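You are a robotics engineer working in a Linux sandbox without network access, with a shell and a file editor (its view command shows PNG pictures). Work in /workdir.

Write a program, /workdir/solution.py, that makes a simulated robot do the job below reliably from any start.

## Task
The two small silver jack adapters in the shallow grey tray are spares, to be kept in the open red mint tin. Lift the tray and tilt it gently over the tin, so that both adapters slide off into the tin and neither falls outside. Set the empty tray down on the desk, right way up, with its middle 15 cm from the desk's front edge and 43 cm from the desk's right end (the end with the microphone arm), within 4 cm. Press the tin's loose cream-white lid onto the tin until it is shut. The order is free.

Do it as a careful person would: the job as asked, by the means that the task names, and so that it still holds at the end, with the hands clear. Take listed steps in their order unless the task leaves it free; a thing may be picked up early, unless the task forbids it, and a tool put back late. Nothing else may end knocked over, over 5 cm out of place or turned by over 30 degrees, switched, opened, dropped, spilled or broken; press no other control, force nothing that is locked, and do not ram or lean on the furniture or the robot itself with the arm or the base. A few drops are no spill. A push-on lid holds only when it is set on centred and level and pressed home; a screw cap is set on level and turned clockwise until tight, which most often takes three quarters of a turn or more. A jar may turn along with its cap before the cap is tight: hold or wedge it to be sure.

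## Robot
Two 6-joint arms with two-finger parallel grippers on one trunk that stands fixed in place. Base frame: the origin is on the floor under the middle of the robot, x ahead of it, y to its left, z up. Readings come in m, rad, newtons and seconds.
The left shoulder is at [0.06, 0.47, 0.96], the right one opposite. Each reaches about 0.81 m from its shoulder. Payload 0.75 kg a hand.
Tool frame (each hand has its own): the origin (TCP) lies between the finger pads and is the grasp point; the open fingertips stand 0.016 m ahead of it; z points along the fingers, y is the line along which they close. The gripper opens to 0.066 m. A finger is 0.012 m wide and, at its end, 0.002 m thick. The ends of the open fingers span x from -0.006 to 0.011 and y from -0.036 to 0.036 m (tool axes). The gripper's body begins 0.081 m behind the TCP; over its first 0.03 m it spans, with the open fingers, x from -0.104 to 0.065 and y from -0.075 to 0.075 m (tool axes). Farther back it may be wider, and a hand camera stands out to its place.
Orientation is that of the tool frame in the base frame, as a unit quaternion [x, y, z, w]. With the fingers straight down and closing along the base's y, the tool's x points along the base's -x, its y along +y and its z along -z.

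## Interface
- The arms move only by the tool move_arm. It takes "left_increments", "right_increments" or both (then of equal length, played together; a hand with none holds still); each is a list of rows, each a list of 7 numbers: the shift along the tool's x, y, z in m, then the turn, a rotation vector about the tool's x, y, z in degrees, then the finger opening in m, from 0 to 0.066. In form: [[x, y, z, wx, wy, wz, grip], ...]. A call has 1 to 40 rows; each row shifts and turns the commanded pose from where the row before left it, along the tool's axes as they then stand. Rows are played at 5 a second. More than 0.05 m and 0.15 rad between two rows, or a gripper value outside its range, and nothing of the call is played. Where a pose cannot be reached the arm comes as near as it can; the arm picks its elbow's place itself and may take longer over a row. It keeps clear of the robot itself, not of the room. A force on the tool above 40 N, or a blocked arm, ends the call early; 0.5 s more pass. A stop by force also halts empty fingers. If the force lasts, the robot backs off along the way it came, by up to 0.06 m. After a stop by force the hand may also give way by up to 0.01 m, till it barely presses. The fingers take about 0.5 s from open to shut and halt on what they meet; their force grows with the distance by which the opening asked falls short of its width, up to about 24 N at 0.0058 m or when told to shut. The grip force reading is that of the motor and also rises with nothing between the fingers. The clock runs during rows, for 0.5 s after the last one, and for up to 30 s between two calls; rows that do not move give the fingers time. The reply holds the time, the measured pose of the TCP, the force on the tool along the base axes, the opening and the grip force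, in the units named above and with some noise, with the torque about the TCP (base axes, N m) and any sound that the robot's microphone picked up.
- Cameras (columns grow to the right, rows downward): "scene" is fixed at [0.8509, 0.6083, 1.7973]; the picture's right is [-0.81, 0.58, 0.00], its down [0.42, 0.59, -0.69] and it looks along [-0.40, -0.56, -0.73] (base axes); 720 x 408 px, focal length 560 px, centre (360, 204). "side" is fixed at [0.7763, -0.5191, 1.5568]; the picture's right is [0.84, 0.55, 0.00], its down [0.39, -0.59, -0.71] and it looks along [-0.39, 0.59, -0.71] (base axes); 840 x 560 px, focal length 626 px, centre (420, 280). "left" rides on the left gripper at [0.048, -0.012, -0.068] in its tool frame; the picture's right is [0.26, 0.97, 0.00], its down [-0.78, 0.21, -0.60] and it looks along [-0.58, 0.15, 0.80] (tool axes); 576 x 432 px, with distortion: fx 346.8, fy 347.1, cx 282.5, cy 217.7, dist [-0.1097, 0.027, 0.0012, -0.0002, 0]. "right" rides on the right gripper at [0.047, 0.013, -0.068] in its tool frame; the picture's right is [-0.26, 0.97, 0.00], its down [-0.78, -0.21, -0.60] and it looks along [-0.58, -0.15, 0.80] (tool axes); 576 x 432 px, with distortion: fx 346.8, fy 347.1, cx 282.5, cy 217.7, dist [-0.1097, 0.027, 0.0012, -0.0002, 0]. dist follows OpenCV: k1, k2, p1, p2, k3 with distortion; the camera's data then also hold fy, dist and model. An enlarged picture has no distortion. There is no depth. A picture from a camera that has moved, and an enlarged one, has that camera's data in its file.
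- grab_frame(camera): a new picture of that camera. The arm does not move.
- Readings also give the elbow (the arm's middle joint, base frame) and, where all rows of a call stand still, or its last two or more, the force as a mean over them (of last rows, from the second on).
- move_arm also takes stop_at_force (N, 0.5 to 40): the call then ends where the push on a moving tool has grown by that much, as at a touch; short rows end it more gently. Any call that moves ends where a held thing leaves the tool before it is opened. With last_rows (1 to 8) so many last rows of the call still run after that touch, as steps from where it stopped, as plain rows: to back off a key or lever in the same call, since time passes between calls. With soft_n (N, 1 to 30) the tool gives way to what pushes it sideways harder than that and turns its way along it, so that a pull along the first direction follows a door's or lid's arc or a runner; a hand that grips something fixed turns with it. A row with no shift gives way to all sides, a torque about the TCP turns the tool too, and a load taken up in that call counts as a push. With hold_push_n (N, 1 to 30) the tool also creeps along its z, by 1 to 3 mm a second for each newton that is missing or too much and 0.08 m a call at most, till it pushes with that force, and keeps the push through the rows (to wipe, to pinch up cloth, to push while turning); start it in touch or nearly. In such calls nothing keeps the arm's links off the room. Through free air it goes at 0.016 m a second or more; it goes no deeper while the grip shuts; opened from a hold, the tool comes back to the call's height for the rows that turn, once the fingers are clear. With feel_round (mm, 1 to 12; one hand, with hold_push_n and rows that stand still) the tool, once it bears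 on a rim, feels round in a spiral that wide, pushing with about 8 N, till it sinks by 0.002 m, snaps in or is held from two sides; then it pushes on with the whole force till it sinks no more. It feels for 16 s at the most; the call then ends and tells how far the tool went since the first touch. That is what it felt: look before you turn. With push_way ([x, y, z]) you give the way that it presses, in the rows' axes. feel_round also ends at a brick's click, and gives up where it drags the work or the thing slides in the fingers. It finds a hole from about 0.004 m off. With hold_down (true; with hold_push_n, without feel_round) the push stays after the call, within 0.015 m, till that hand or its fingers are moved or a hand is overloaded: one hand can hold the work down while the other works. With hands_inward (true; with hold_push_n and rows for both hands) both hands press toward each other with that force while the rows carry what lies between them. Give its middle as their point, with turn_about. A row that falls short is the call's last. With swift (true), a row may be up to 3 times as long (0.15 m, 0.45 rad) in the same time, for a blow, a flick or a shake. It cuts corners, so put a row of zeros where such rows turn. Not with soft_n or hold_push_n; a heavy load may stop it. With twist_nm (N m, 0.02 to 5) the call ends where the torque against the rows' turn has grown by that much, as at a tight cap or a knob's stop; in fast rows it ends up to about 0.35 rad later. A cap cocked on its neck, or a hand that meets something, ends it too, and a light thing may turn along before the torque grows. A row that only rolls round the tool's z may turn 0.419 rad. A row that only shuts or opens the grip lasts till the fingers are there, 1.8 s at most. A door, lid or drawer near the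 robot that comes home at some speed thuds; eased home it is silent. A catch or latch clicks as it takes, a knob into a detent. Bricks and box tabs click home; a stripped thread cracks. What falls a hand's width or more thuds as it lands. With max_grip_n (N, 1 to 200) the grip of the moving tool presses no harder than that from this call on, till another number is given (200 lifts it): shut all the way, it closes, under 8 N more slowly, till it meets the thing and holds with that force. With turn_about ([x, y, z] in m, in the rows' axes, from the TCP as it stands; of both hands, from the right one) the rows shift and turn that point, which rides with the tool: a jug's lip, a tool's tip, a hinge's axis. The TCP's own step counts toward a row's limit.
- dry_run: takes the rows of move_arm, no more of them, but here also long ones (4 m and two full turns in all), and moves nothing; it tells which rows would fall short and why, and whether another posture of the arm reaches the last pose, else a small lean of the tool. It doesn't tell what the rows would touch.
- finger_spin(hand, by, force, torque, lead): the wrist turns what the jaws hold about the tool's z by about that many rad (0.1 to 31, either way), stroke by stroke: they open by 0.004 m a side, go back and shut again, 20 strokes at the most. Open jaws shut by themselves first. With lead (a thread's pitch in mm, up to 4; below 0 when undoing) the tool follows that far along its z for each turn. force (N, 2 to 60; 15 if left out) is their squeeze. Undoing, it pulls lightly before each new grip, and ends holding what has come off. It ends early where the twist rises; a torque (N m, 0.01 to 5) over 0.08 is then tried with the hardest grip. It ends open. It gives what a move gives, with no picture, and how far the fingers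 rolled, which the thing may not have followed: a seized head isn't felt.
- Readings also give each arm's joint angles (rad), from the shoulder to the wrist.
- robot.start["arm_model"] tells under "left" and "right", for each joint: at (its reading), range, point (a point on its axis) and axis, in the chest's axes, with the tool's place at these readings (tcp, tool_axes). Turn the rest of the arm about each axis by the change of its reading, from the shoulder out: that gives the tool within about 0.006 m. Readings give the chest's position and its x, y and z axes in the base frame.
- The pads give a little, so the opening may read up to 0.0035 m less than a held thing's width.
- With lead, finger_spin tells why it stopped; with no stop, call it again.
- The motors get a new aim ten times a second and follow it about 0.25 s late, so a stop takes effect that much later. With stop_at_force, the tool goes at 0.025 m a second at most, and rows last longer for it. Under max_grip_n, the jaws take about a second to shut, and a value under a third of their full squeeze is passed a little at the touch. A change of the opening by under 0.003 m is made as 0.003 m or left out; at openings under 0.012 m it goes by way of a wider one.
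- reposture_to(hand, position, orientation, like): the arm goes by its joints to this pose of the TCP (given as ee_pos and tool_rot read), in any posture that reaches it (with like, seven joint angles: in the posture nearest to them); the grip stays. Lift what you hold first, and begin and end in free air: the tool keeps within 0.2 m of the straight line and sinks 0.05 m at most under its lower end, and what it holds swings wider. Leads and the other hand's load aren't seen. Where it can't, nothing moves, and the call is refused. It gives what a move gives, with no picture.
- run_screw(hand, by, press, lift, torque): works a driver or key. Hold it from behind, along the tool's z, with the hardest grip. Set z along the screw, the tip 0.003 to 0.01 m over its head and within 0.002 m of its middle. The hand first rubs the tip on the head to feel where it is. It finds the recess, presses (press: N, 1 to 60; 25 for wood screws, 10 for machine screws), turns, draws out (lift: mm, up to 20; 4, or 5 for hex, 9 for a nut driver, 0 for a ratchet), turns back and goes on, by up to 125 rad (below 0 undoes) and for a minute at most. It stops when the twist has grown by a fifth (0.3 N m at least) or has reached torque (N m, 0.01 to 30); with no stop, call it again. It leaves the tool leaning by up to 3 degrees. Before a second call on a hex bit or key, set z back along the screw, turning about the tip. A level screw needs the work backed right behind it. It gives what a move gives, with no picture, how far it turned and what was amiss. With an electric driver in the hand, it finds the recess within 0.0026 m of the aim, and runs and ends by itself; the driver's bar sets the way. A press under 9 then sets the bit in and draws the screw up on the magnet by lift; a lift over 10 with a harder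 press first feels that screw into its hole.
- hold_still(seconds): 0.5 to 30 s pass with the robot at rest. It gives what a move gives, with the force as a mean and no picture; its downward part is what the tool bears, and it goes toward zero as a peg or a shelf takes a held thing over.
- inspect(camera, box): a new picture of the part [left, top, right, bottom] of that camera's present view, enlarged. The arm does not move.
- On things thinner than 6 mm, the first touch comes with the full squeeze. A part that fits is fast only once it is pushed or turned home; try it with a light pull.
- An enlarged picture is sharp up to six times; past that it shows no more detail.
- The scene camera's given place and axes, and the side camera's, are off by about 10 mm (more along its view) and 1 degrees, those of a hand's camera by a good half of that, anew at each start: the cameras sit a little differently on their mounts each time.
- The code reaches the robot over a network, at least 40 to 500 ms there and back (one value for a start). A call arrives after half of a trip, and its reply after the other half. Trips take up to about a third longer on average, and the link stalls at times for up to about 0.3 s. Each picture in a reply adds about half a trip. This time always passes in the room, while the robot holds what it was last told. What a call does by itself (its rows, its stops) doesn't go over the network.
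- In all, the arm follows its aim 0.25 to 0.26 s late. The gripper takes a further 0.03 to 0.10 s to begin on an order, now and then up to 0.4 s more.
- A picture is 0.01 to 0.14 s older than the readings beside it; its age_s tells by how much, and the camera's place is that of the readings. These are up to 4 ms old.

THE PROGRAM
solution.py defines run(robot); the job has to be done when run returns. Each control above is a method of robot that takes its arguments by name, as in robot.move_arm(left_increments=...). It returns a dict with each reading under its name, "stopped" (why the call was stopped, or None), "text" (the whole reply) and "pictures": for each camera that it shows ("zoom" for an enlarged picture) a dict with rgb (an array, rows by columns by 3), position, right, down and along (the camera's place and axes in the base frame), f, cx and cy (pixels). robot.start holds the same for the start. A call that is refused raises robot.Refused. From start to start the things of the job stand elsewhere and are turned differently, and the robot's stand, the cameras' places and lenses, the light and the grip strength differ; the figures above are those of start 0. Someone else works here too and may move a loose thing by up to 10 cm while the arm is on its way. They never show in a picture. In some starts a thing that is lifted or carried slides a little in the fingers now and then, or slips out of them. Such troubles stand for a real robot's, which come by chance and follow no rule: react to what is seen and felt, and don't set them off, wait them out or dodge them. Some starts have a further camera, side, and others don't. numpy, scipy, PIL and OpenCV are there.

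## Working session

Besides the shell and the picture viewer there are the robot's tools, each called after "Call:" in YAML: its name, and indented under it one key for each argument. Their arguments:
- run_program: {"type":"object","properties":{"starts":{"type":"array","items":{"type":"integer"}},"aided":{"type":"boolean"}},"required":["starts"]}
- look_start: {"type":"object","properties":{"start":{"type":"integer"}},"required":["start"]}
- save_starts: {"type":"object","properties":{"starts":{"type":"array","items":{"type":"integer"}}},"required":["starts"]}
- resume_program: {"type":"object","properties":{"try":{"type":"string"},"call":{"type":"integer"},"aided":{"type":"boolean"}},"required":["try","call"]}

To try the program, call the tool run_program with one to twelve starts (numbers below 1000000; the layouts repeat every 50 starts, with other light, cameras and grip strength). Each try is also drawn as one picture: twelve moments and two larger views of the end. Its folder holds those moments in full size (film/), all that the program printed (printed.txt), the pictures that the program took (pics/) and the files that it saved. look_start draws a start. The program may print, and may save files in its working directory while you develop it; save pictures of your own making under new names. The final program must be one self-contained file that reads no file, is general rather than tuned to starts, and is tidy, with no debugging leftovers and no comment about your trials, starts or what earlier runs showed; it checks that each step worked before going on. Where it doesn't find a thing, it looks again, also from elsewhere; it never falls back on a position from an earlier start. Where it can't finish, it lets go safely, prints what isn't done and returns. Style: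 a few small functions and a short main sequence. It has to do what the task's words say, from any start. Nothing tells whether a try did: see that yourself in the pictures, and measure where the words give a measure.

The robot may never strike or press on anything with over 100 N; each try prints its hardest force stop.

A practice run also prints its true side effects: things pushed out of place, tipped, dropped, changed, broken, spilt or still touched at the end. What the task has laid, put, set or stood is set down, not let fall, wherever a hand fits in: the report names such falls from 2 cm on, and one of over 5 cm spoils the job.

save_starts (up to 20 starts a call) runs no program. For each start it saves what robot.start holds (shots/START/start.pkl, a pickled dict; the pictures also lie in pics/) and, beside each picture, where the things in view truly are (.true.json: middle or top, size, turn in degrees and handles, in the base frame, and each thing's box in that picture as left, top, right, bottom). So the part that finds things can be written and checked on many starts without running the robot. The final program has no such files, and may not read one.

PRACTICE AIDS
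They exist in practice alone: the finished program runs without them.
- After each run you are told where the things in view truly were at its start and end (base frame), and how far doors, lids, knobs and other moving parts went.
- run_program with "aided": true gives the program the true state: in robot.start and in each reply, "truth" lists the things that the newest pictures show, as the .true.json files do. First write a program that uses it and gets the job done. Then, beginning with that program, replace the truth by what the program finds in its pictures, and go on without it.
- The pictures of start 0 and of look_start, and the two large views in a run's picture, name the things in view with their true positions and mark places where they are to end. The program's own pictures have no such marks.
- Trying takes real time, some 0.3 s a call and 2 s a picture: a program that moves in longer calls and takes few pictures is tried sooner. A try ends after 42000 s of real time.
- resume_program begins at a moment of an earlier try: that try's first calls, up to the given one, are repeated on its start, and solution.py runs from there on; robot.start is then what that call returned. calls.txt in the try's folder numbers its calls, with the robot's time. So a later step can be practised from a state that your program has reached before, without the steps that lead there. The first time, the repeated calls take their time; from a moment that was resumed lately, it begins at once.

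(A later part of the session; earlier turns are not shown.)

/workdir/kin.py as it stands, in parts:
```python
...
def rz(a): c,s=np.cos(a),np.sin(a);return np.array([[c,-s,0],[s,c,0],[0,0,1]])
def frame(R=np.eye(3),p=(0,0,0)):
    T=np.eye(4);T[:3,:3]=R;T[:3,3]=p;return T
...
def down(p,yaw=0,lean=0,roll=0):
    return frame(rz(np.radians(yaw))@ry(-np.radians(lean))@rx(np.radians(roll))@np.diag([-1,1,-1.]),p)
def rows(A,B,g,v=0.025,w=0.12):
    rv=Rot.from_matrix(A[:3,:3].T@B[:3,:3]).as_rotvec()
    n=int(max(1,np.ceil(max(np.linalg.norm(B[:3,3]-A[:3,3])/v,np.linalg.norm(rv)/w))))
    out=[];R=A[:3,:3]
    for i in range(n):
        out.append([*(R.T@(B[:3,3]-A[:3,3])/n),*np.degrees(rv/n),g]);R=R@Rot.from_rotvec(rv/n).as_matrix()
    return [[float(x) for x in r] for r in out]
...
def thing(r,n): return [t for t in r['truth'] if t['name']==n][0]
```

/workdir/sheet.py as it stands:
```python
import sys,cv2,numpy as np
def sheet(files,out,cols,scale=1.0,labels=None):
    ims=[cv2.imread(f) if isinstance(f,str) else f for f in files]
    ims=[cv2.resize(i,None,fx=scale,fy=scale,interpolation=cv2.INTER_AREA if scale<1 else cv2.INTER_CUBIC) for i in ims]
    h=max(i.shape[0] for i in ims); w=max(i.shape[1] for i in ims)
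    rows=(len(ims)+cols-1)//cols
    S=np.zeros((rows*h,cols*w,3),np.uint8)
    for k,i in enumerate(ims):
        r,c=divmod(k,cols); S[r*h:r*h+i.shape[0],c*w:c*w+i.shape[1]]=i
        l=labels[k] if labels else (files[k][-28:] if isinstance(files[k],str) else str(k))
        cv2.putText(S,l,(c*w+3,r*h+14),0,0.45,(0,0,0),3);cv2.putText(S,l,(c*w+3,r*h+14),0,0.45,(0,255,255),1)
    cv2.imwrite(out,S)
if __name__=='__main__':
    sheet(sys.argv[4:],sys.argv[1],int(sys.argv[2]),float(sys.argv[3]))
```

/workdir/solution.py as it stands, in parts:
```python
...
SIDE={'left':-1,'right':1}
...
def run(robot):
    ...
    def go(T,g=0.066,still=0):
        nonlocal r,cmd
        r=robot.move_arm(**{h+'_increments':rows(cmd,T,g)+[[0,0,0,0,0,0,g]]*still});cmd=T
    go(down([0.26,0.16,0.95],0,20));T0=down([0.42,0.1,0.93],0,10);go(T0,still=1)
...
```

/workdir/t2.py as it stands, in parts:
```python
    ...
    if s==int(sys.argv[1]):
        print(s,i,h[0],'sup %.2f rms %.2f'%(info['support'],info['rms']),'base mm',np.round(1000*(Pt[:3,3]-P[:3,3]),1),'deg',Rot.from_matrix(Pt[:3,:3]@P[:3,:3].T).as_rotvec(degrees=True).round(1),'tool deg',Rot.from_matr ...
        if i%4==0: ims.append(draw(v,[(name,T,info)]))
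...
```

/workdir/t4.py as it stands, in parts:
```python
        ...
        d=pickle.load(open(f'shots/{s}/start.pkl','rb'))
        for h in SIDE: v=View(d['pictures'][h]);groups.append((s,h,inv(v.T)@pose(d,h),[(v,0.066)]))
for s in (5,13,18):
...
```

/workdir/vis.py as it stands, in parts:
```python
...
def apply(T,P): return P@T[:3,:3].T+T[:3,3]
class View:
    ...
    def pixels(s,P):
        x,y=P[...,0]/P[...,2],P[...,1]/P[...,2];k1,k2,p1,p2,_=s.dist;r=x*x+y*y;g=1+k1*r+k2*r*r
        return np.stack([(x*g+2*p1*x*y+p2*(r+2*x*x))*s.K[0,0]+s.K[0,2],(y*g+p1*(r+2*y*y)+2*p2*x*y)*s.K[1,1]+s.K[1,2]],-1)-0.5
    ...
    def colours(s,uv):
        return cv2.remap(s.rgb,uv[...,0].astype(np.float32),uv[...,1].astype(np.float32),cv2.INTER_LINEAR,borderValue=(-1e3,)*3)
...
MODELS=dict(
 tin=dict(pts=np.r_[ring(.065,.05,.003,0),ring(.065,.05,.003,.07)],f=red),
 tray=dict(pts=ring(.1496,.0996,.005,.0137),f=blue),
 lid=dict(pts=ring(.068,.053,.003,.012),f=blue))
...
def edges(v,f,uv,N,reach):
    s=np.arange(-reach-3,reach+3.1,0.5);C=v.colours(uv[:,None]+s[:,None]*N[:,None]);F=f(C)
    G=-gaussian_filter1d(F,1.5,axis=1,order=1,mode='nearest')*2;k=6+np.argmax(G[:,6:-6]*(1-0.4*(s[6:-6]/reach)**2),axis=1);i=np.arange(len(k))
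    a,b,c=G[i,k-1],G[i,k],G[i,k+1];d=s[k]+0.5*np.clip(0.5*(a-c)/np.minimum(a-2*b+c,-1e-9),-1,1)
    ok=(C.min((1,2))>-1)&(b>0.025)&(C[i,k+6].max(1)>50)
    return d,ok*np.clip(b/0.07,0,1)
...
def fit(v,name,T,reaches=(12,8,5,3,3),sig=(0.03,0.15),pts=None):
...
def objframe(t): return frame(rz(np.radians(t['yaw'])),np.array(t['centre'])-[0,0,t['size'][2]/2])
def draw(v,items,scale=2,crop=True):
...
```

```bash
cd /workdir; python3 -c "
import pickle,numpy as np
np.set_printoptions(precision=2,suppress=True,linewidth=200)
print(np.c_[pickle.load(open('runs/005_start1/d.pkl','rb')),np.array(pickle.load(open('runs/005_start5/d.pkl','rb')))[:,2:]])"
```

```text
[[ 5.3   0.    0.21  0.29 -0.1   0.1   0.32 -0.09  0.01  0.67  0.7   0.42 -0.31 -0.2 ]
 [ 6.1   0.    0.21  0.27 -0.16  0.1   0.36 -0.1  -0.    0.62  0.6   0.41 -0.25 -0.1 ]
 [ 7.    0.3   0.2   0.26 -0.02  0.42  0.36  0.27  0.01  0.67  0.64  0.62  0.08 -0.05]
 [ 7.7   0.6   0.36  0.29  0.39  0.86  0.37  0.34  0.27  0.67  0.61  0.98  0.59  0.08]
 [ 8.5   0.9   0.69  0.35  0.71  0.82  0.88  0.55  0.73  0.69  0.67  0.85  0.7   0.57]
 [ 9.2   1.2   0.97  0.28  0.76  1.6   1.13  0.84  0.86  0.75  0.81  1.55  0.88  0.62]
 [10.    1.5   1.28  0.35  1.31  1.71  1.23  1.03  1.35  0.76  1.32  1.47  1.02  1.27]
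 [10.8   1.8   1.55  0.31  1.48  2.09  1.68  1.65  1.5   0.71  1.37  1.94  1.45  1.27]
 [11.5   1.5   1.54  0.3   1.21  1.93  1.96  1.65  1.49  0.73  1.39  2.04  1.51  1.24]
 [12.5   1.2   1.16  0.37  1.28  1.63  1.2   0.93  1.26  0.72  1.33  1.89  1.57  1.04]
 [13.2   0.9   0.95  0.35  0.84  1.19  1.23  0.82  0.86  0.75  1.35  1.7   1.08  0.71]
 [14.    0.6   0.62  0.29  0.58  0.94  1.18  0.54  0.78  0.75  1.11  0.98  0.88  0.71]
 [14.7   0.3   0.32  0.23  0.39  0.75  0.81  0.3   0.3   0.64  0.27  0.98  0.91  0.19]
 [15.5   0.    0.01  0.39  0.01  0.56  0.51 -0.2   0.09  0.37  0.17  0.64  0.59  0.1 ]
 [16.3  -0.3  -0.17  0.04 -0.31  0.13  0.24 -0.24 -0.11  0.26  0.04  0.18 -0.13 -0.28]
 [17.   -0.6  -0.5  -0.17 -0.42 -0.13 -0.11 -0.36 -0.38 -0.06 -0.21 -0.15 -0.37 -0.43]
 [17.8  -0.9  -0.8  -0.4  -0.68 -0.33 -0.37 -1.16 -0.81 -0.46 -0.67 -0.36 -0.42 -0.7 ]
 [18.5  -1.2  -1.13 -0.76 -1.02 -0.67 -0.74 -1.26 -1.06 -0.65 -0.88 -0.7  -1.08 -1.27]
 [19.3  -1.5  -1.41 -1.13 -1.5  -0.84 -0.97 -1.36 -1.38 -0.97 -1.08 -0.82 -1.08 -1.54]
 [20.1  -1.8  -1.7  -1.27 -1.48 -1.25 -1.57 -1.83 -1.67 -1.37 -1.59 -1.18 -1.64 -1.7 ]
 [20.8  -1.8  -1.75 -1.23 -1.41 -1.15 -1.72 -2.01 -1.69 -1.31 -1.48 -1.19 -1.86 -1.69]
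 [21.6  -1.8  -1.76 -1.27 -1.49 -1.15 -1.67 -2.02 -1.69 -1.34 -1.53 -1.19 -1.84 -1.69]
 [22.3  -1.8  -1.76 -1.3  -1.54 -1.15 -1.65 -2.03 -1.7  -1.32 -1.58 -1.19 -1.77 -1.72]
 [23.1  -1.5  -1.72 -1.32 -1.57 -1.15 -1.64 -1.99 -1.69 -1.35 -1.56 -1.01 -1.65 -1.65]
 [23.9  -1.2  -1.34 -1.34 -1.46 -1.2  -1.36 -1.37 -1.37 -1.27 -1.21 -0.95 -1.66 -1.56]
 [24.7  -0.9  -1.19 -1.29 -0.89 -0.79 -1.31 -1.08 -1.11 -1.25 -1.   -0.77 -1.18 -1.37]
 [25.4  -0.6  -0.89 -1.23 -0.68 -0.26 -0.97 -1.06 -0.84 -1.3  -0.79 -0.36 -0.81 -0.65]
 [26.2  -0.3  -0.59 -1.32 -0.34 -0.09 -0.73 -0.68 -0.43 -1.32 -0.62 -0.19 -0.48 -0.41]
 [27.    0.   -0.17 -1.33 -0.3  -0.04  0.1  -0.45 -0.32 -1.28 -0.25  0.32 -0.51 -0.31]]
```

```bash
cd /workdir; cat > core.py <<'E'
import numpy as np, cv2, pickle
from scipy.ndimage import gaussian_filter1d
from scipy.spatial.transform import Rotation as Rot
np.set_printoptions(precision=4,suppress=True,linewidth=200)
inv,norm=np.linalg.inv,np.linalg.norm
E
sed -n '4,$p' kin.py >> core.py; sed -n '5,$p' vis.py >> core.py; cat >> core.py <<'E'
def dark(c): return -np.log(np.maximum(c[...,0],0)+40)
FINGER=np.array([[.0107,.0093,-.0011],[.0062,.0019,.0189],[.0062,-.0001,.0189],[-.0034,-.0001,.0189],[-.0108,.0019,-.0011]])
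def finger_outline(w):
    X,D=[],[]
    for s in(1,-1):
        P=(FINGER+[0,w/2,0])*[1,s,1]
        for a,n in((0,14),(2,8),(3,14)):
            X.append(np.linspace(P[a],P[a+1],n+4)[2:-2]);D.append(np.tile(s*(P[a]-P[a+1]),(n,1)))
    return np.concatenate(X),np.concatenate(D)
def normals(v,T,X,D):
    uv=v.pixels(apply(T,X));d=v.pixels(apply(T,X+0.01*D))-uv;d/=norm(d,axis=1,keepdims=True);return uv,np.c_[d[:,1],-d[:,0]]
def fit_fingers(v,T,w):
    X,D=finger_outline(w);g=np.arange(-.015,.0151,.0015)
    uv,N=normals(v,T,X,D);S=np.array([(a,b,c) for a in g for b in g for c in np.arange(-.02,.021,.004)])
    U=v.pixels(apply(T,X)+S[:,None]);sc=(dark(v.colours(U-4*N))-dark(v.colours(U+4*N))).clip(-1,1).mean(1)
    x=np.r_[S[np.argmax(sc)],0,0,0];prior=np.diag(1/np.array([.005,.005,.008,.006,.006,.008])**2)
    at=lambda x:frame(Rot.from_rotvec(x[3:]).as_matrix(),x[:3])@T
    for reach in(8,5,3,2):
        uv,N=normals(v,at(x),X,D);d,w0=edges(v,dark,uv,N,reach);E=uv+d[:,None]*N
        res=lambda x:((v.pixels(apply(at(x),X))-E)*N).sum(1)
        for _ in range(5):
            r=res(x);J=np.array([(res(x+1e-5*e)-r)/1e-5 for e in np.eye(6)]).T;w=w0/(1+(r/(0.25*reach))**2)**2/(0.5*reach)**2
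            x=x-np.linalg.solve(J.T@(J*w[:,None])+prior,J.T@(w*r)+prior@x)
    return at(x),np.mean((np.abs(res(x))<1)&(w0>0)),x
def rotvec(R): return Rot.from_matrix(R[:3,:3]).as_rotvec()
def show(T): return 'mm %s deg %s'%((T[:3,3]*1000).round(1),Rot.from_matrix(T[:3,:3]).as_euler('xyz',degrees=True).round(1))
LOG=[]
class Arm:
    def __init__(s,robot,h):
        s.robot,s.h,s.r=robot,h,robot.start;s.cmd=s.pose;s.grip=s.r[h+'_width'];s.view=View(s.r['pictures'][h]);s.mount=inv(s.pose)@s.view.T;s.mount0=s.mount
    pose=property(lambda s:pose(s.r,s.h));width=property(lambda s:s.r[s.h+'_width']);force=property(lambda s:np.array(s.r[s.h+'_contact_force']))
    def play(s,R,**k):
        s.r=s.robot.move_arm(**{s.h+'_increments':R},**k)
        if s.r['stopped']: print('STOP',s.h,s.r['stopped']);s.cmd=s.pose
    def move(s,T,v=0.025,w=0.12,still=0,**k):
        R=rows(s.cmd,T,s.grip,v,w)+[[0,0,0,0,0,0,s.grip]]*still;s.cmd=T;s.play(R,**k)
    def jaws(s,g,**k): s.grip=g;s.move(s.cmd,**k)
    def by(s,d,**k): s.move(frame(p=d)@s.cmd,**k)
    def settle(s,T,tol=0.001,ztol=0.002,n=10,point=np.zeros(3),**k):
        for i in range(n):
            P=s.pose;e=apply(T,point)-apply(P,point);w=rotvec(T@inv(P))
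            if norm(e[:2])<tol and abs(e[2])<ztol and norm(w)<0.02: break
            s.move(frame(Rot.from_rotvec(0.8*w).as_matrix()@s.cmd[:3,:3],s.cmd[:3,3]+(T-P)[:3,3]*[.8,.8,1]),**k)
        print(' settle',i,(e*1000).round(1),np.degrees(w).round(1))
    def shot(s,box=None):
        z=s.robot.grab_frame(camera=s.h) if box is None else s.robot.inspect(camera=s.h,box=box)
        s.truth=z.get('truth');pic=list(z['pictures'].values())[0];v=View(pic);v.T=v.T@inv(s.mount0)@s.mount;v.pic=pic;return v
    def calibrate(s):
        v=s.shot();T,q,x=fit_fingers(v,inv(s.mount0),s.width);s.mount=inv(T);print('calib',s.h,q,x*1000)
    def zoom(s,pts,margin=0.012):
        P=apply(inv(s.pose@s.mount),pts);uv=s.view.pixels(P);m=margin*347/P[:,2].mean();c=(uv.max(0)+uv.min(0))/2
        half=np.array([4,3])*min(max(((uv.max(0)-uv.min(0))/2+m)/[4,3]),72);c=np.clip(c,half,[576,432]-half)
        return s.shot([int(x) for x in np.r_[c-half,c+half]])
    def look(s,name,G,v=None,margin=0.012):
        v=v or s.zoom(apply(G,MODELS[name]['pts']),margin);T0=inv(v.T)@G;k=margin*v.K[0,0]/T0[2,3];best=None
        for d in[(0,0),(1,0),(-1,0),(0,1),(0,-1)]:
            T,info=fit(v,name,frame(p=(d[0]*margin*.7,d[1]*margin*.7,0))@T0,reaches=(max(k*.7,12),12,8,5,3,3))
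            if best is None or info['support']>best[1]['support']: best=T,info
        LOG.append(dict(h=s.h,name=name,pic=v.pic,T=best[0],info=best[1],cam=v.T,pose=s.pose,truth=s.truth))
        print('look',s.h,name,'sup %.2f rms %.2f'%(best[1]['support'],best[1]['rms']),show(v.T@best[0]));return v.T@best[0]
def flat(T): return frame(rz(np.arctan2(T[1,0],T[0,0])),T[:3,3])
E
cat > exp3.py <<'E'
def tr(robot):
    t=robot.grab_frame(camera='scene')['truth']
    print('TRUTH',[(x['name'][-3:],x['centre'],x['yaw'],x['tilt']) for x in t if x['name'] in('mint tin','mint tin lid')])
def run(robot):
  try:
    L,R=Arm(robot,'left'),Arm(robot,'right');s=robot.start
    lid,tin=objframe(thing(s,'mint tin lid')),objframe(thing(s,'mint tin'))
    if lid[1,0]<0: lid=lid@frame(rz(np.pi))
    R.move(down([0.26,-0.16,0.95],0,20));R.move(down(tin[:3,3]+[-0.06,-0.11,0.11],60,15),still=2);R.calibrate();tinR=R.look('tin',tin,margin=0.02);tinR=R.look('tin',tinR)
    L.move(down([0.28,0.2,0.98],-45,10));L.move(down(lid[:3,3]+[0,0.04,0.1],-90,0),still=2);L.calibrate()
    lid=L.look('lid',lid,margin=0.02);lid=L.look('lid',lid)
    G=down([-0.0014,0,0.0205],180,0)
    L.move(lid@frame(p=(0,0,0.03))@G,still=2);lid=L.look('lid',lid)
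    L.settle(lid@frame(p=(0,0,0.015))@G,ztol=0.004);lid=L.look('lid',lid);L.settle(lid@G,ztol=0.001)
    print('F',L.force);L.jaws(0.04,still=1);print('width',L.width,L.r['left_gripper_force']);held=inv(L.pose)@L.look('lid',lid);print('held',show(held))
    L.by([0,0,0.11],still=1);held=inv(L.pose)@L.look('lid',L.pose@held);print('held',show(held));tr(robot)
    L.move(tin@frame(p=(0.03,0,0.1))@inv(held),still=2);tinL=L.look('tin',tin,margin=0.02)
    L.move(tinL@frame(p=(0,0,0.085))@inv(held),still=2);tinL=L.look('tin',tinL);print('rel own',show(inv(tinL)@L.pose@held))
    R.move(R.cmd);lidR=tinR@inv(tinL)@L.pose@held
    v=R.zoom(np.r_[apply(tinR,MODELS['tin']['pts']),apply(lidR,MODELS['lid']['pts'])])
    tinR=R.look('tin',tinR,v);lidR=R.look('lid',lidR,v);print('rel obs',show(inv(tinR)@lidR));tr(robot)
    L.settle(tinL@frame(p=(0,0,0.075))@inv(held));tinL=L.look('tin',tinL);print('rel own',show(inv(tinL)@L.pose@held));tr(robot)
    R.zoom(np.r_[apply(tinR,MODELS['tin']['pts']),apply(lidR,MODELS['lid']['pts'])])
    for i in range(10):
        L.by([0,0,-0.003],still=1);print(i,'rel',show(inv(tinL)@L.pose@held),'F',L.force,L.width,[k for k in L.r if 'sound' in k],L.r.get('sound'))
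        if i%3==0: tr(robot)
    R.zoom(np.r_[apply(tinR,MODELS['tin']['pts']),apply(lidR,MODELS['lid']['pts'])]);print(L.r['text'])
    L.jaws(0.066);L.by([0,0,0.06]);tr(robot)
    R.zoom(np.r_[apply(tinR,MODELS['tin']['pts']),apply(lidR,MODELS['lid']['pts'])])
  finally: pickle.dump(LOG,open('log.pkl','wb'))
E
cat core.py exp3.py > solution.py
```

```text
(no output)
```

Call:
run_program:
  starts: [39]
  aided: true

```text
start 39: the program ran to its end; ended at 57 s after 71 calls; force stops 3, the hardest at 40 N; side effects: none; picture: runs/006_start39/film.png
truly, at the start (base frame, m): badge blank tray middle [0.4, -0.13, 0.807], turned -90.0 degrees; mint tin middle [0.392, 0.032, 0.835], turned 87.0 degrees; jack adapter middle [0.4, -0.146, 0.809], turned -90.0 degrees; jack adapter middle [0.409, -0.121, 0.809], turned -90.0 degrees; studio desk top [0.42, 0.04, 0.8], turned -90.0 degrees; microphone boom middle [0.422, -0.286, 1.223], turned to 45.0 degrees (shut -5.0, open 45.0); mint tin lid middle [0.4, 0.15, 0.806], turned -90.0 degrees; gate pedal footswitch middle [0.566, -0.142, 0.847], slid to -0.0 (shut 0.0, open 0.004); headphones middle [0.421, 0.394, 0.842], turned -70.0 degrees; preamp power switch middle [0.632, -0.24, 0.911], turned to 38.0 degrees (shut 0.0, open 38.0); chorus pedal footswitch middle [0.596, -0.067, 0.847], slid to -0.0 (shut 0.0, open 0.004); pick box lid middle [0.62, 0.015, 0.849], turned -78.0 degrees
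truly, at the end (base frame, m): badge blank tray middle [0.4, -0.13, 0.807], turned -90.0 degrees; mint tin middle [0.392, 0.029, 0.835], turned 86.0 degrees; jack adapter middle [0.4, -0.146, 0.809], turned -90.0 degrees; jack adapter middle [0.409, -0.121, 0.809], turned -90.0 degrees; studio desk top [0.42, 0.04, 0.8], turned -90.0 degrees; mint tin lid middle [0.392, 0.029, 0.876], turned -93.0 degrees; gate pedal footswitch middle [0.566, -0.142, 0.847], slid to -0.0 (shut 0.0, open 0.004); chorus pedal footswitch middle [0.596, -0.067, 0.847], slid to -0.0 (shut 0.0, open 0.004); pick box lid middle [0.62, 0.015, 0.849], turned -78.0 degrees; pick box middle [0.62, 0.015, 0.823], turned -78.0 degrees; gate pedal middle [0.6, -0.145, 0.82], turned -95.0 degrees; chorus pedal middle [0.63, -0.065, 0.82], turned -86.0 degrees; headphones middle [0.729, 0.15, 0.842], turned -90.0 degrees; microphone boom middle [0.422, -0.286, 1.223], turned to 45.0 degrees (shut -5.0, open 45.0); headphones middle [0.421, 0.394, 0.842], turned -70.0 degrees; capo middle [0.704, -0.289, 0.967], turned -60.0 degrees
truly, parts that move: microphone boom turns from -5 (shut) to 45 (open) degrees: 45 at the start, 45 to 45 on the way, 45 at the end; gate pedal footswitch slides from 0 (shut) to 4 (open) mm: -0 at the start, -0 to -0 on the way, -0 at the end; preamp power switch turns from 0 (shut) to 38 (open) degrees: 38 at the start, 38 to 38 on the way, 38 at the end; chorus pedal footswitch slides from 0 (shut) to 4 (open) mm: -0 at the start, -0 to -0 on the way, -0 at the end; gate pedal depth knob turns from 0 (shut) to 270 (open) degrees: 108 at the start, 108 to 108 on the way, 108 at the end; gate pedal level knob turns from 0 (shut) to 270 (open) degrees: 108 at the start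, 108 to 108 on the way, 108 at the end; preamp phantom switch turns from 0 (shut) to 38 (open) degrees: -0 at the start, -0 to -0 on the way, -0 at the end; compressor power switch turns from 0 (shut) to 38 (open) degrees: -0 at the start, -0 to -0 on the way, -0 at the end
mm [390.5  33.1 790.7] deg [ 1.3 -0.1 84.6]
rel own mm [ 0.6  3.1 74.5] deg [-0.1  0.3  0.6]
TRUTH [('tin', [0.392, 0.032, 0.835], 87.0, 0), ('lid', [0.389, 0.033, 0.878], -93.0, 1)]
0 rel mm [ 0.1  2.5 75.1] deg [-0.3  0.5  0.6] F [ 4.7 -6.5 -2. ] 0.0517 [] None
TRUTH [('tin', [0.392, 0.032, 0.835], 87.0, 0), ('lid', [0.39, 0.032, 0.879], -93.0, 1)]
1 rel mm [-0.9  1.  75.1] deg [-0.6  0.7  0.6] F [ 14.4 -20.2   2.6] 0.0517 [] None
2 rel mm [-1.2  0.8 73.7] deg [-0.6  0.9  0.6] F [ 13.1 -19.8   3. ] 0.0517 [] None
3 rel mm [-1.3  0.7 73.6] deg [-0.8  1.1  0.8] F [ 14.2 -19.1   6.9] 0.0517 [] None
TRUTH [('tin', [0.391, 0.031, 0.835], 87.0, 0), ('lid', [0.391, 0.031, 0.877], -93.0, 1)]
4 rel mm [-1.4  0.5 73.6] deg [-1.   1.3  0.8] F [ 14.  -19.9   7. ] 0.0517 [] None
5 rel mm [-1.5  0.4 73.4] deg [-1.   1.4  0.8] F [ 12.8 -17.9   8.8] 0.0517 [] None
6 rel mm [-1.9 -0.  73.4] deg [-1.3  1.7  0.8] F [ 11.5 -15.4  10.7] 0.0517 [] None
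TRUTH [('tin', [0.391, 0.031, 0.835], 87.0, 0), ('lid', [0.392, 0.03, 0.877], -93.0, 1)]
7 rel mm [-2.  -0.3 73.4] deg [-1.5  1.9  0.7] F [ 11.2 -15.3  13. ] 0.0517 [] None
8 rel mm [-2.6 -0.1 72.7] deg [-1.5  2.   0.4] F [ 10.3 -13.9  14.5] 0.0517 [] None
9 rel mm [-3.  -0.5 72.7] deg [-1.6  2.1  0.4] F [ 4.3 -6.3 13.4] 0.0517 [] None
TRUTH [('tin', [0.392, 0.029, 0.835], 86.0, 0), ('lid', [0.392, 0.029, 0.876], -93.0, 1)]
time_s: 53.0
left_ee_pos: [0.3926, 0.028, 0.8854]
left_tool_rot: [0.736, 0.677, -0.004, 0.003]
left_contact_force: [4.3, -6.3, 13.4]
left_moment: [0.68, 0.74, -0.11]
left_width: 0.0517
left_gripper_force: 32.8
left_joint angles: [0.922, 0.791, 0.0, 0.927, 0.009, 1.417, -0.735]
left_elbow: [0.214, 0.267, 1.1289]
right_ee_pos: [0.3472, -0.0906, 0.92]
right_tool_rot: [-0.448, 0.883, 0.067, 0.119]
right_contact_force: [-1.1, -2.6, 0.9]
right_moment: [0.06, -0.03, -0.03]
right_width: 0.066
right_gripper_force: 0.2
right_joint angles: [0.915, 0.3, 0.0, 1.669, 0.023, 0.899, -0.037]
right_elbow: [0.1489, -0.3541, 1.229]
left joints allow a turn about the tool's z of: [2.269, -3.665]
chest position: [-0.0001, 0.0002, 0.9599]
chest axes: [[1.0, 0.0, 0.0002], [0.0, 1.0, -0.0001], [-0.0002, 0.0001, 1.0]]
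stops so far: 2, the hardest at 40 N
STOP left stopped in row 3 (left hand): the force on the tool passed its limit at 40 N (the readings are from after the stop) (hand on the other arm); the commanded pose is now the measured one
TRUTH [('tin', [0.392, 0.029, 0.835], 86.0, 0), ('lid', [0.392, 0.029, 0.876], -93.0, 0)]
```

```bash
cd /workdir; cat > showlog.py <<'E'
from core import *
from sheet import sheet
import sys,glob
d=sorted(glob.glob('runs/*'+sys.argv[1]))[-1];L=pickle.load(open(d+'/log.pkl','rb'));idx=[int(i) for i in sys.argv[2:]] or range(len(L))
sheet([draw(View(L[i]['pic']),[(L[i]['name'],L[i]['T'],L[i]['info'])],1,False) for i in idx],'v/a.png',4,0.75,[f"{i} {L[i]['h']} {L[i]['name']}" for i in idx])
E
cat runs/006_start39/printed.txt | cut -c1-220; python3 showlog.py start39; ls runs/006_start39/pics | tail -8
```

```text
calib right 1.0 [-0.7274  5.3801 -6.4991 -2.5517  1.3856 -4.6318]
look right tin sup 0.80 rms 0.29 mm [387.3  54.9 806.4] deg [-2.9 -2.3 91.1]
look right tin sup 0.82 rms 0.26 mm [387.2  54.7 806.6] deg [-3.  -2.4 91. ]
calib left 1.0 [-7.6968  1.0495 -5.8751 -0.0654 -2.3003 11.5296]
look left lid sup 0.86 rms 0.20 mm [396.4 150.6 793.4] deg [ 1.   0.7 88.3]
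look left lid sup 0.86 rms 0.22 mm [396.4 150.6 793.3] deg [ 1.   0.7 88.3]
look left lid sup 1.00 rms 0.25 mm [399.1 151.2 793.6] deg [ 1.   0.6 88.3]
 settle 4 [-0.3  0.9  0.4] [-0.1  0.1 -0.1]
look left lid sup 0.85 rms 0.33 mm [399.4 151.3 793.5] deg [ 0.8  0.9 88.5]
 settle 9 [-1.1  0.2 -1.8] [ 0.  -0.1  0.3]
F [ 4.1  1.8 31.7]
width 0.0519 33.1
look left lid sup 0.75 rms 0.28 mm [397.8 151.1 793.7] deg [ 0.7  0.9 88.3]
held mm [ 2.5 -0.2 22.2] deg [179.9  -0.2   0. ]
look left lid sup 0.75 rms 0.31 mm [388.2 158.6 864.3] deg [ 3.5 -0.4 89. ]
held mm [ 2.  -0.4 22. ] deg [179.7  -1.5   0.1]
TRUTH [('tin', [0.392, 0.032, 0.835], 87.0, 0), ('lid', [0.389, 0.158, 0.877], -89.0, 3)]
STOP left stopped in row 6 (left hand): the force on the tool passed its limit at 40 N (the readings are from after the stop) (hand on the other arm); the commanded pose is now the measured one
look left tin sup 0.32 rms 0.27 mm [387.4  35.8 794.3] deg [ 1.3  0.9 84.6]
STOP left stopped in row 5 (left hand): the force on the tool passed its limit at 40 N (the readings are from after the stop); the commanded pose is now the measured one
look left tin sup 0.30 rms 0.38 mm [388.5  32.1 793.3] deg [ 1.1  0.6 85.2]
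rel own mm [ 37.5 -21.2  85.9] deg [-0.4 -1.4  3.6]
look right tin sup 0.50 rms 0.34 mm [387.5  53.1 804.9] deg [-2.9 -1.8 91.3]
look right lid sup 0.64 rms 0.25 mm [398.6  78.5 895.2] deg [-3.7 -4.1 95.4]
rel obs mm [ 27.8 -16.3  88.8] deg [-0.6 -2.6  3.9]
TRUTH [('tin', [0.392, 0.032, 0.835], 87.0, 0), ('lid', [0.415, 0.069, 0.891], -89.0, 2)]
 settle 9 [ 0.8 -0.8  3.3] [-0.5 -0.2  0.2]
look left tin sup 0.26 rms 0.25 mm [390.5  33.1 790.7] deg [ 1.3 -0.1 84.6]
rel own mm [ 0.6  3.1 74.5] deg [-0.1  0.3  0.6]
TRUTH [('tin', [0.392, 0.032, 0.835], 87.0, 0), ('lid', [0.389, 0.033, 0.878], -93.0, 1)]
0 rel mm [ 0.1  2.5 75.1] deg [-0.3  0.5  0.6] F [ 4.7 -6.5 -2. ] 0.0517 [] None
TRUTH [('tin', [0.392, 0.032, 0.835], 87.0, 0), ('lid', [0.39, 0.032, 0.879], -93.0, 1)]
1 rel mm [-0.9  1.  75.1] deg [-0.6  0.7  0.6] F [ 14.4 -20.2   2.6] 0.0517 [] None
2 rel mm [-1.2  0.8 73.7] deg [-0.6  0.9  0.6] F [ 13.1 -19.8   3. ] 0.0517 [] None
3 rel mm [-1.3  0.7 73.6] deg [-0.8  1.1  0.8] F [ 14.2 -19.1   6.9] 0.0517 [] None
TRUTH [('tin', [0.391, 0.031, 0.835], 87.0, 0), ('lid', [0.391, 0.031, 0.877], -93.0, 1)]
4 rel mm [-1.4  0.5 73.6] deg [-1.   1.3  0.8] F [ 14.  -19.9   7. ] 0.0517 [] None
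5 rel mm [-1.5  0.4 73.4] deg [-1.   1.4  0.8] F [ 12.8 -17.9   8.8] 0.0517 [] None
6 rel mm [-1.9 -0.  73.4] deg [-1.3  1.7  0.8] F [ 11.5 -15.4  10.7] 0.0517 [] None
TRUTH [('tin', [0.391, 0.031, 0.835], 87.0, 0), ('lid', [0.392, 0.03, 0.877], -93.0, 1)]
7 rel mm [-2.  -0.3 73.4] deg [-1.5  1.9  0.7] F [ 11.2 -15.3  13. ] 0.0517 [] None
8 rel mm [-2.6 -0.1 72.7] deg [-1.5  2.   0.4] F [ 10.3 -13.9  14.5] 0.0517 [] None
9 rel mm [-3.  -0.5 72.7] deg [-1.6  2.1  0.4] F [ 4.3 -6.3 13.4] 0.0517 [] None
TRUTH [('tin', [0.392, 0.029, 0.835], 86.0, 0), ('lid', [0.392, 0.029, 0.876], -93.0, 1)]
time_s: 53.0
left_ee_pos: [0.3926, 0.028, 0.8854]
left_tool_rot: [0.736, 0.677, -0.004, 0.003]
left_contact_force: [4.3, -6.3, 13.4]
left_moment: [0.68, 0.74, -0.11]
left_width: 0.0517
left_gripper_force: 32.8
left_joint angles: [0.922, 0.791, 0.0, 0.927, 0.009, 1.417, -0.735]
left_elbow: [0.214, 0.267, 1.1289]
right_ee_pos: [0.3472, -0.0906, 0.92]
right_tool_rot: [-0.448, 0.883, 0.067, 0.119]
right_contact_force: [-1.1, -2.6, 0.9]
right_moment: [0.06, -0.03, -0.03]
right_width: 0.066
right_gripper_force: 0.2
right_joint angles: [0.915, 0.3, 0.0, 1.669, 0.023, 0.899, -0.037]
right_elbow: [0.1489, -0.3541, 1.229]
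left joints allow a turn about the tool's z of: [2.269, -3.665]
chest position: [-0.0001, 0.0002, 0.9599]
chest axes: [[1.0, 0.0, 0.0002], [0.0, 1.0, -0.0001], [-0.0002, 0.0001, 1.0]]
stops so far: 2, the hardest at 40 N
STOP left stopped in row 3 (left hand): the force on the tool passed its limit at 40 N (the readings are from after the stop) (hand on the other arm); the commanded pose is now the measured one
TRUTH [('tin', [0.392, 0.029, 0.835], 86.0, 0), ('lid', [0.392, 0.029, 0.876], -93.0, 0)]
072_scene.json
072_scene.png
073_zoom.json
073_zoom.png
076_scene.json
076_scene.png
077_zoom.json
077_zoom.png
```

View /workdir/v/a.png

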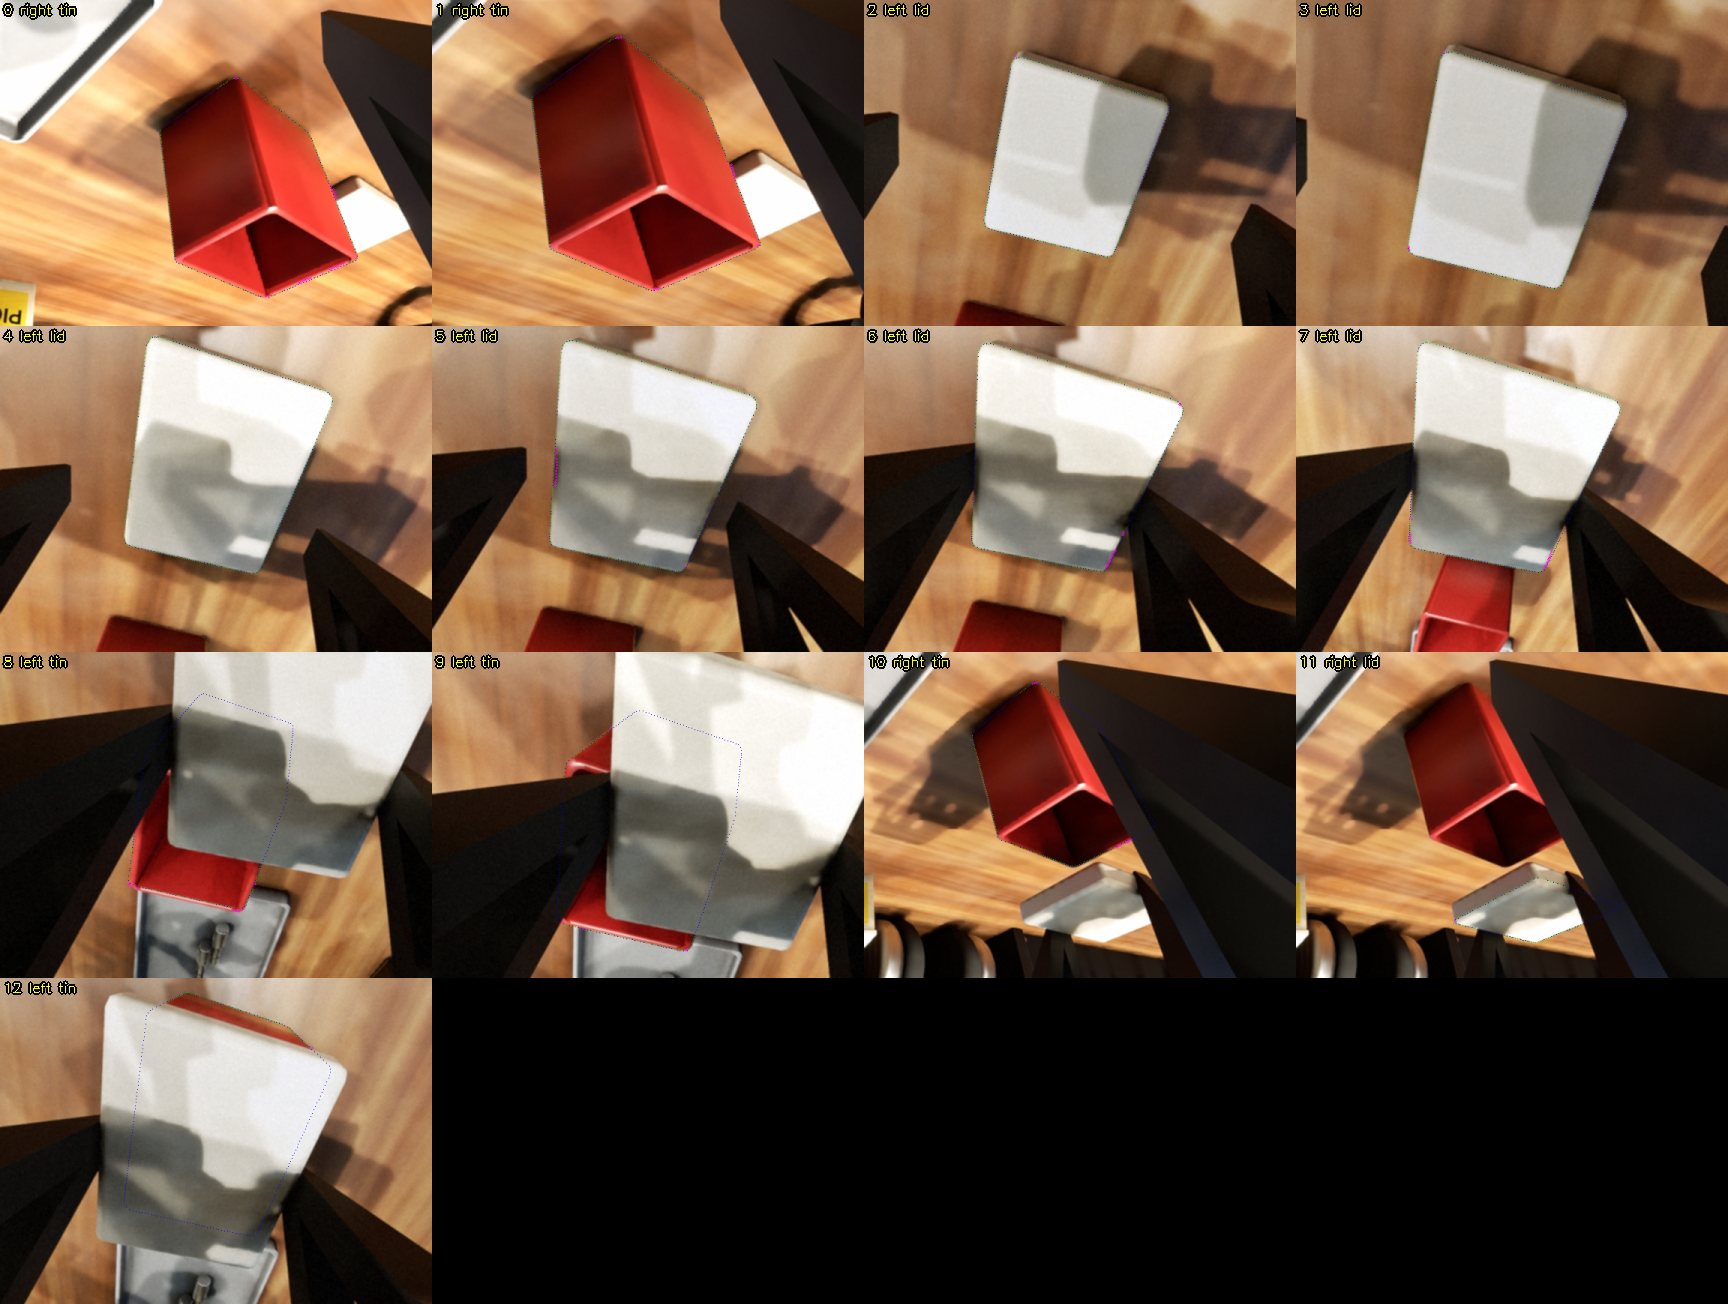

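```bash
cd /workdir; tail -8 runs/006_start39/calls.txt; cat > exp3.py <<'E'
def tr(robot):
    t=robot.grab_frame(camera='scene')['truth']
    print('TRUTH',[(x['name'][-3:],x['centre'],x['yaw'],x['tilt'],{k:v for k,v in x.items() if k not in('name','centre','yaw','tilt','size')}) for x in t if x['name'] in('mint tin','mint tin lid')])
def zoomat(robot,cam,p,half=0.06):
    v=View(robot.grab_frame(camera=cam)['pictures'][cam]);P=apply(inv(v.T),np.array(p));c=v.pixels(P);m=max(half*v.K[0,0]/P[2],35)
    robot.inspect(camera=cam,box=[int(x) for x in(c[0]-m*1.5,c[1]-m,c[0]+m*1.5,c[1]+m)])
def run(robot):
    r=robot.move_arm(right_increments=[[0,0,0,0,0,0,0.066]]);r['pictures']={h:robot.grab_frame(camera=h)['pictures'][h] for h in SIDE}
    class W: start=r;move_arm=robot.move_arm;grab_frame=robot.grab_frame;inspect=robot.inspect
    L,R=Arm(W,'left'),Arm(W,'right')
    R.by([-0.06,-0.08,0]);L.r=R.r;L.cmd=L.pose
    zoomat(robot,'side',[0.392,0.029,0.87])
    L.move(down([0.392,0.029,0.92],-90,0));L.jaws(0.0);L.settle(down([0.393,0.029,0.905],-90,0),ztol=0.005);tr(robot)
    for i in range(22):
        L.by([0,0,-0.004]);print(i,L.pose[:3,3],'cmd',L.cmd[2,3].round(4),'F',L.force,L.r['text'].split('chest axes')[1][60:])
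        if i%5==4: tr(robot)
        if L.r['stopped']: break
    L.by([0,0,0.1]);tr(robot);zoomat(robot,'side',[0.392,0.029,0.87])
E
cat core.py exp3.py > solution.py
```

```text
64 52.0 s move_arm
65 53.0 s move_arm
66 53.1 s grab_frame
67 53.2 s inspect
68 54.7 s move_arm
69 56.4 s move_arm
70 56.5 s grab_frame
71 56.6 s inspect
```

Call:
resume_program:
  try: "006_start39"
  call: 69
  aided: true

```text
start 39: the program ran to its end; ended at 78 s after 34 calls; force stops 4, the hardest at 40 N; side effects: none; picture: runs/007_start39/film.png
truly, at the start (base frame, m): badge blank tray middle [0.4, -0.13, 0.807], turned -90.0 degrees; mint tin middle [0.392, 0.032, 0.835], turned 87.0 degrees; jack adapter middle [0.4, -0.146, 0.809], turned -90.0 degrees; jack adapter middle [0.409, -0.121, 0.809], turned -90.0 degrees; studio desk top [0.42, 0.04, 0.8], turned -90.0 degrees; microphone boom middle [0.422, -0.286, 1.223], turned to 45.0 degrees (shut -5.0, open 45.0); mint tin lid middle [0.4, 0.15, 0.806], turned -90.0 degrees; gate pedal footswitch middle [0.566, -0.142, 0.847], slid to -0.0 (shut 0.0, open 0.004); headphones middle [0.421, 0.394, 0.842], turned -70.0 degrees; preamp power switch middle [0.632, -0.24, 0.911], turned to 38.0 degrees (shut 0.0, open 38.0); chorus pedal footswitch middle [0.596, -0.067, 0.847], slid to -0.0 (shut 0.0, open 0.004); pick box lid middle [0.62, 0.015, 0.849], turned -78.0 degrees
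truly, at the end (base frame, m): badge blank tray middle [0.4, -0.13, 0.807], turned -90.0 degrees; mint tin middle [0.399, 0.019, 0.835], turned 86.0 degrees; jack adapter middle [0.4, -0.146, 0.809], turned -90.0 degrees; jack adapter middle [0.409, -0.121, 0.809], turned -90.0 degrees; studio desk top [0.42, 0.04, 0.8], turned -90.0 degrees; mint tin lid middle [0.399, 0.019, 0.876], turned -93.0 degrees; chorus pedal footswitch middle [0.596, -0.067, 0.847], slid to -0.0 (shut 0.0, open 0.004); pick box lid middle [0.62, 0.015, 0.849], turned -78.0 degrees; gate pedal footswitch middle [0.566, -0.142, 0.847], slid to -0.0 (shut 0.0, open 0.004); pick box middle [0.62, 0.015, 0.823], turned -78.0 degrees; chorus pedal middle [0.63, -0.065, 0.82], turned -86.0 degrees; chorus pedal level knob middle [0.663, -0.048, 0.848], turned to 108.0 degrees (shut 0.0, open 270.0); gate pedal middle [0.6, -0.145, 0.82], turned -95.0 degrees; chorus pedal depth knob middle [0.665, -0.078, 0.848], turned to 108.0 degrees (shut 0.0, open 270.0); gate pedal depth knob middle [0.633, -0.163, 0.848], turned to 108.0 degrees (shut 0.0, open 270.0); microphone boom middle [0.422, -0.286, 1.223], turned to 45.0 degrees (shut -5.0, open 45.0)
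truly, parts that move: microphone boom turns from -5 (shut) to 45 (open) degrees: 45 at the start, 45 to 45 on the way, 45 at the end; gate pedal footswitch slides from 0 (shut) to 4 (open) mm: -0 at the start, -0 to -0 on the way, -0 at the end; preamp power switch turns from 0 (shut) to 38 (open) degrees: 38 at the start, 38 to 38 on the way, 38 at the end; chorus pedal footswitch slides from 0 (shut) to 4 (open) mm: -0 at the start, -0 to -0 on the way, -0 at the end; gate pedal depth knob turns from 0 (shut) to 270 (open) degrees: 108 at the start, 108 to 108 on the way, 108 at the end; gate pedal level knob turns from 0 (shut) to 270 (open) degrees: 108 at the start, 108 to 108 on the way, 108 at the end; preamp phantom switch turns from 0 (shut) to 38 (open) degrees: -0 at the start, -0 to -0 on the way, -0 at the end; compressor power switch turns from 0 (shut) to 38 (open) degrees: -0 at the start, -0 to -0 on the way, -0 at the end
295 0.8976] cmd 0.9061 F [ 17.8 -23.1   2.7] so far: 3, the hardest at 40 N
2 [0.3935 0.0291 0.8976] cmd 0.9021 F [ 16.6 -21.3   5.9] 
stops so far: 3, the hardest at 40 N
3 [0.3938 0.0286 0.8974] cmd 0.8981 F [ 13.7 -18.3   5.8] 
stops so far: 3, the hardest at 40 N
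4 [0.3938 0.0286 0.8974] cmd 0.8941 F [ 13.7 -17.7   9.8] , 1.0]]
stops so far: 3, the hardest at 40 N
TRUTH [('tin', [0.393, 0.028, 0.835], 86.0, 0, {'foot_top_z': [0.8, 0.87]}), ('lid', [0.393, 0.028, 0.876], -93.0, 0, {'foot_top_z': [0.87, 0.882]})]
5 [0.3942 0.0282 0.8974] cmd 0.8901 F [ 2.4 -3.8  7.5] 
stops so far: 3, the hardest at 40 N
6 [0.3948 0.0275 0.8975] cmd 0.8861 F [  9.1 -11.1  13. ] , 1.0]]
stops so far: 3, the hardest at 40 N
7 [0.3951 0.0273 0.8975] cmd 0.8821 F [ 10.9 -13.7  15.6] , 1.0]]
stops so far: 3, the hardest at 40 N
8 [0.3956 0.0268 0.8975] cmd 0.8781 F [ 6.1 -7.6 17.2] , 1.0]]
stops so far: 3, the hardest at 40 N
9 [0.3966 0.0261 0.8974] cmd 0.8741 F [  8.5 -10.4  20.7] , 1.0]]
stops so far: 3, the hardest at 40 N
TRUTH [('tin', [0.396, 0.025, 0.835], 86.0, 0, {'foot_top_z': [0.8, 0.87]}), ('lid', [0.396, 0.025, 0.876], -93.0, 0, {'foot_top_z': [0.87, 0.882]})]
10 [0.3969 0.0252 0.8975] cmd 0.8701 F [  7.8 -10.5  23.1] , 1.0]]
stops so far: 3, the hardest at 40 N
11 [0.3974 0.0248 0.8975] cmd 0.8661 F [ 8.  -9.8 24.5] , 1.0]]
stops so far: 3, the hardest at 40 N
12 [0.3981 0.024  0.8974] cmd 0.8621 F [ 3.6 -4.1 26.6] , 1.0]]
stops so far: 3, the hardest at 40 N
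13 [0.3991 0.023  0.8975] cmd 0.8581 F [ 6.6 -8.1 30.7] , 1.0]]
stops so far: 3, the hardest at 40 N
14 [0.4    0.0217 0.8973] cmd 0.8541 F [ 6.  -8.3 33.9] , 1.0]]
stops so far: 3, the hardest at 40 N
TRUTH [('tin', [0.399, 0.02, 0.835], 86.0, 0, {'foot_top_z': [0.8, 0.87]}), ('lid', [0.399, 0.02, 0.876], -93.0, 0, {'foot_top_z': [0.87, 0.882]})]
15 [0.4002 0.0215 0.8973] cmd 0.8501 F [  8.5 -10.1  36.9] , 1.0]]
stops so far: 3, the hardest at 40 N
STOP left stopped in row 1 (left hand): the force on the tool passed its limit at 40 N (the readings are from after the stop); the commanded pose is now the measured one
16 [0.4027 0.0219 0.8985] cmd 0.8985 F [ 0.   1.4 -0.9] so far: 4, the hardest at 40 N
stopped in row 1 (left hand): the force on the tool passed its limit at 40 N (the readings are from after the stop); the commanded pose is now the measured one
TRUTH [('tin', [0.399, 0.019, 0.835], 86.0, 0, {'foot_top_z': [0.8, 0.87]}), ('lid', [0.399, 0.019, 0.876], -93.0, 0, {'foot_top_z': [0.87, 0.882]})]
```

```bash
cd /workdir; grep -i -E "click|sound|hear|thud" runs/00[67]_start39/printed.txt runs/00[67]_start39/calls.txt; ls runs/007_start39/pics/*zoom.png runs/007_start39/film; python3 sheet.py v/a.png 2 0.8 runs/007_start39/pics/*zoom.png runs/006_start39/pics/07{3,7}_zoom.png
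```

```text
runs/007_start39/pics/087_zoom.png
runs/007_start39/pics/115_zoom.png

runs/007_start39/film:
00_0s.png
01_10s.png
02_15s.png
03_26s.png
04_32s.png
05_42s.png
06_48s.png
07_59s.png
08_62s.png
09_71s.png
10_75s.png
11_78s.png
```

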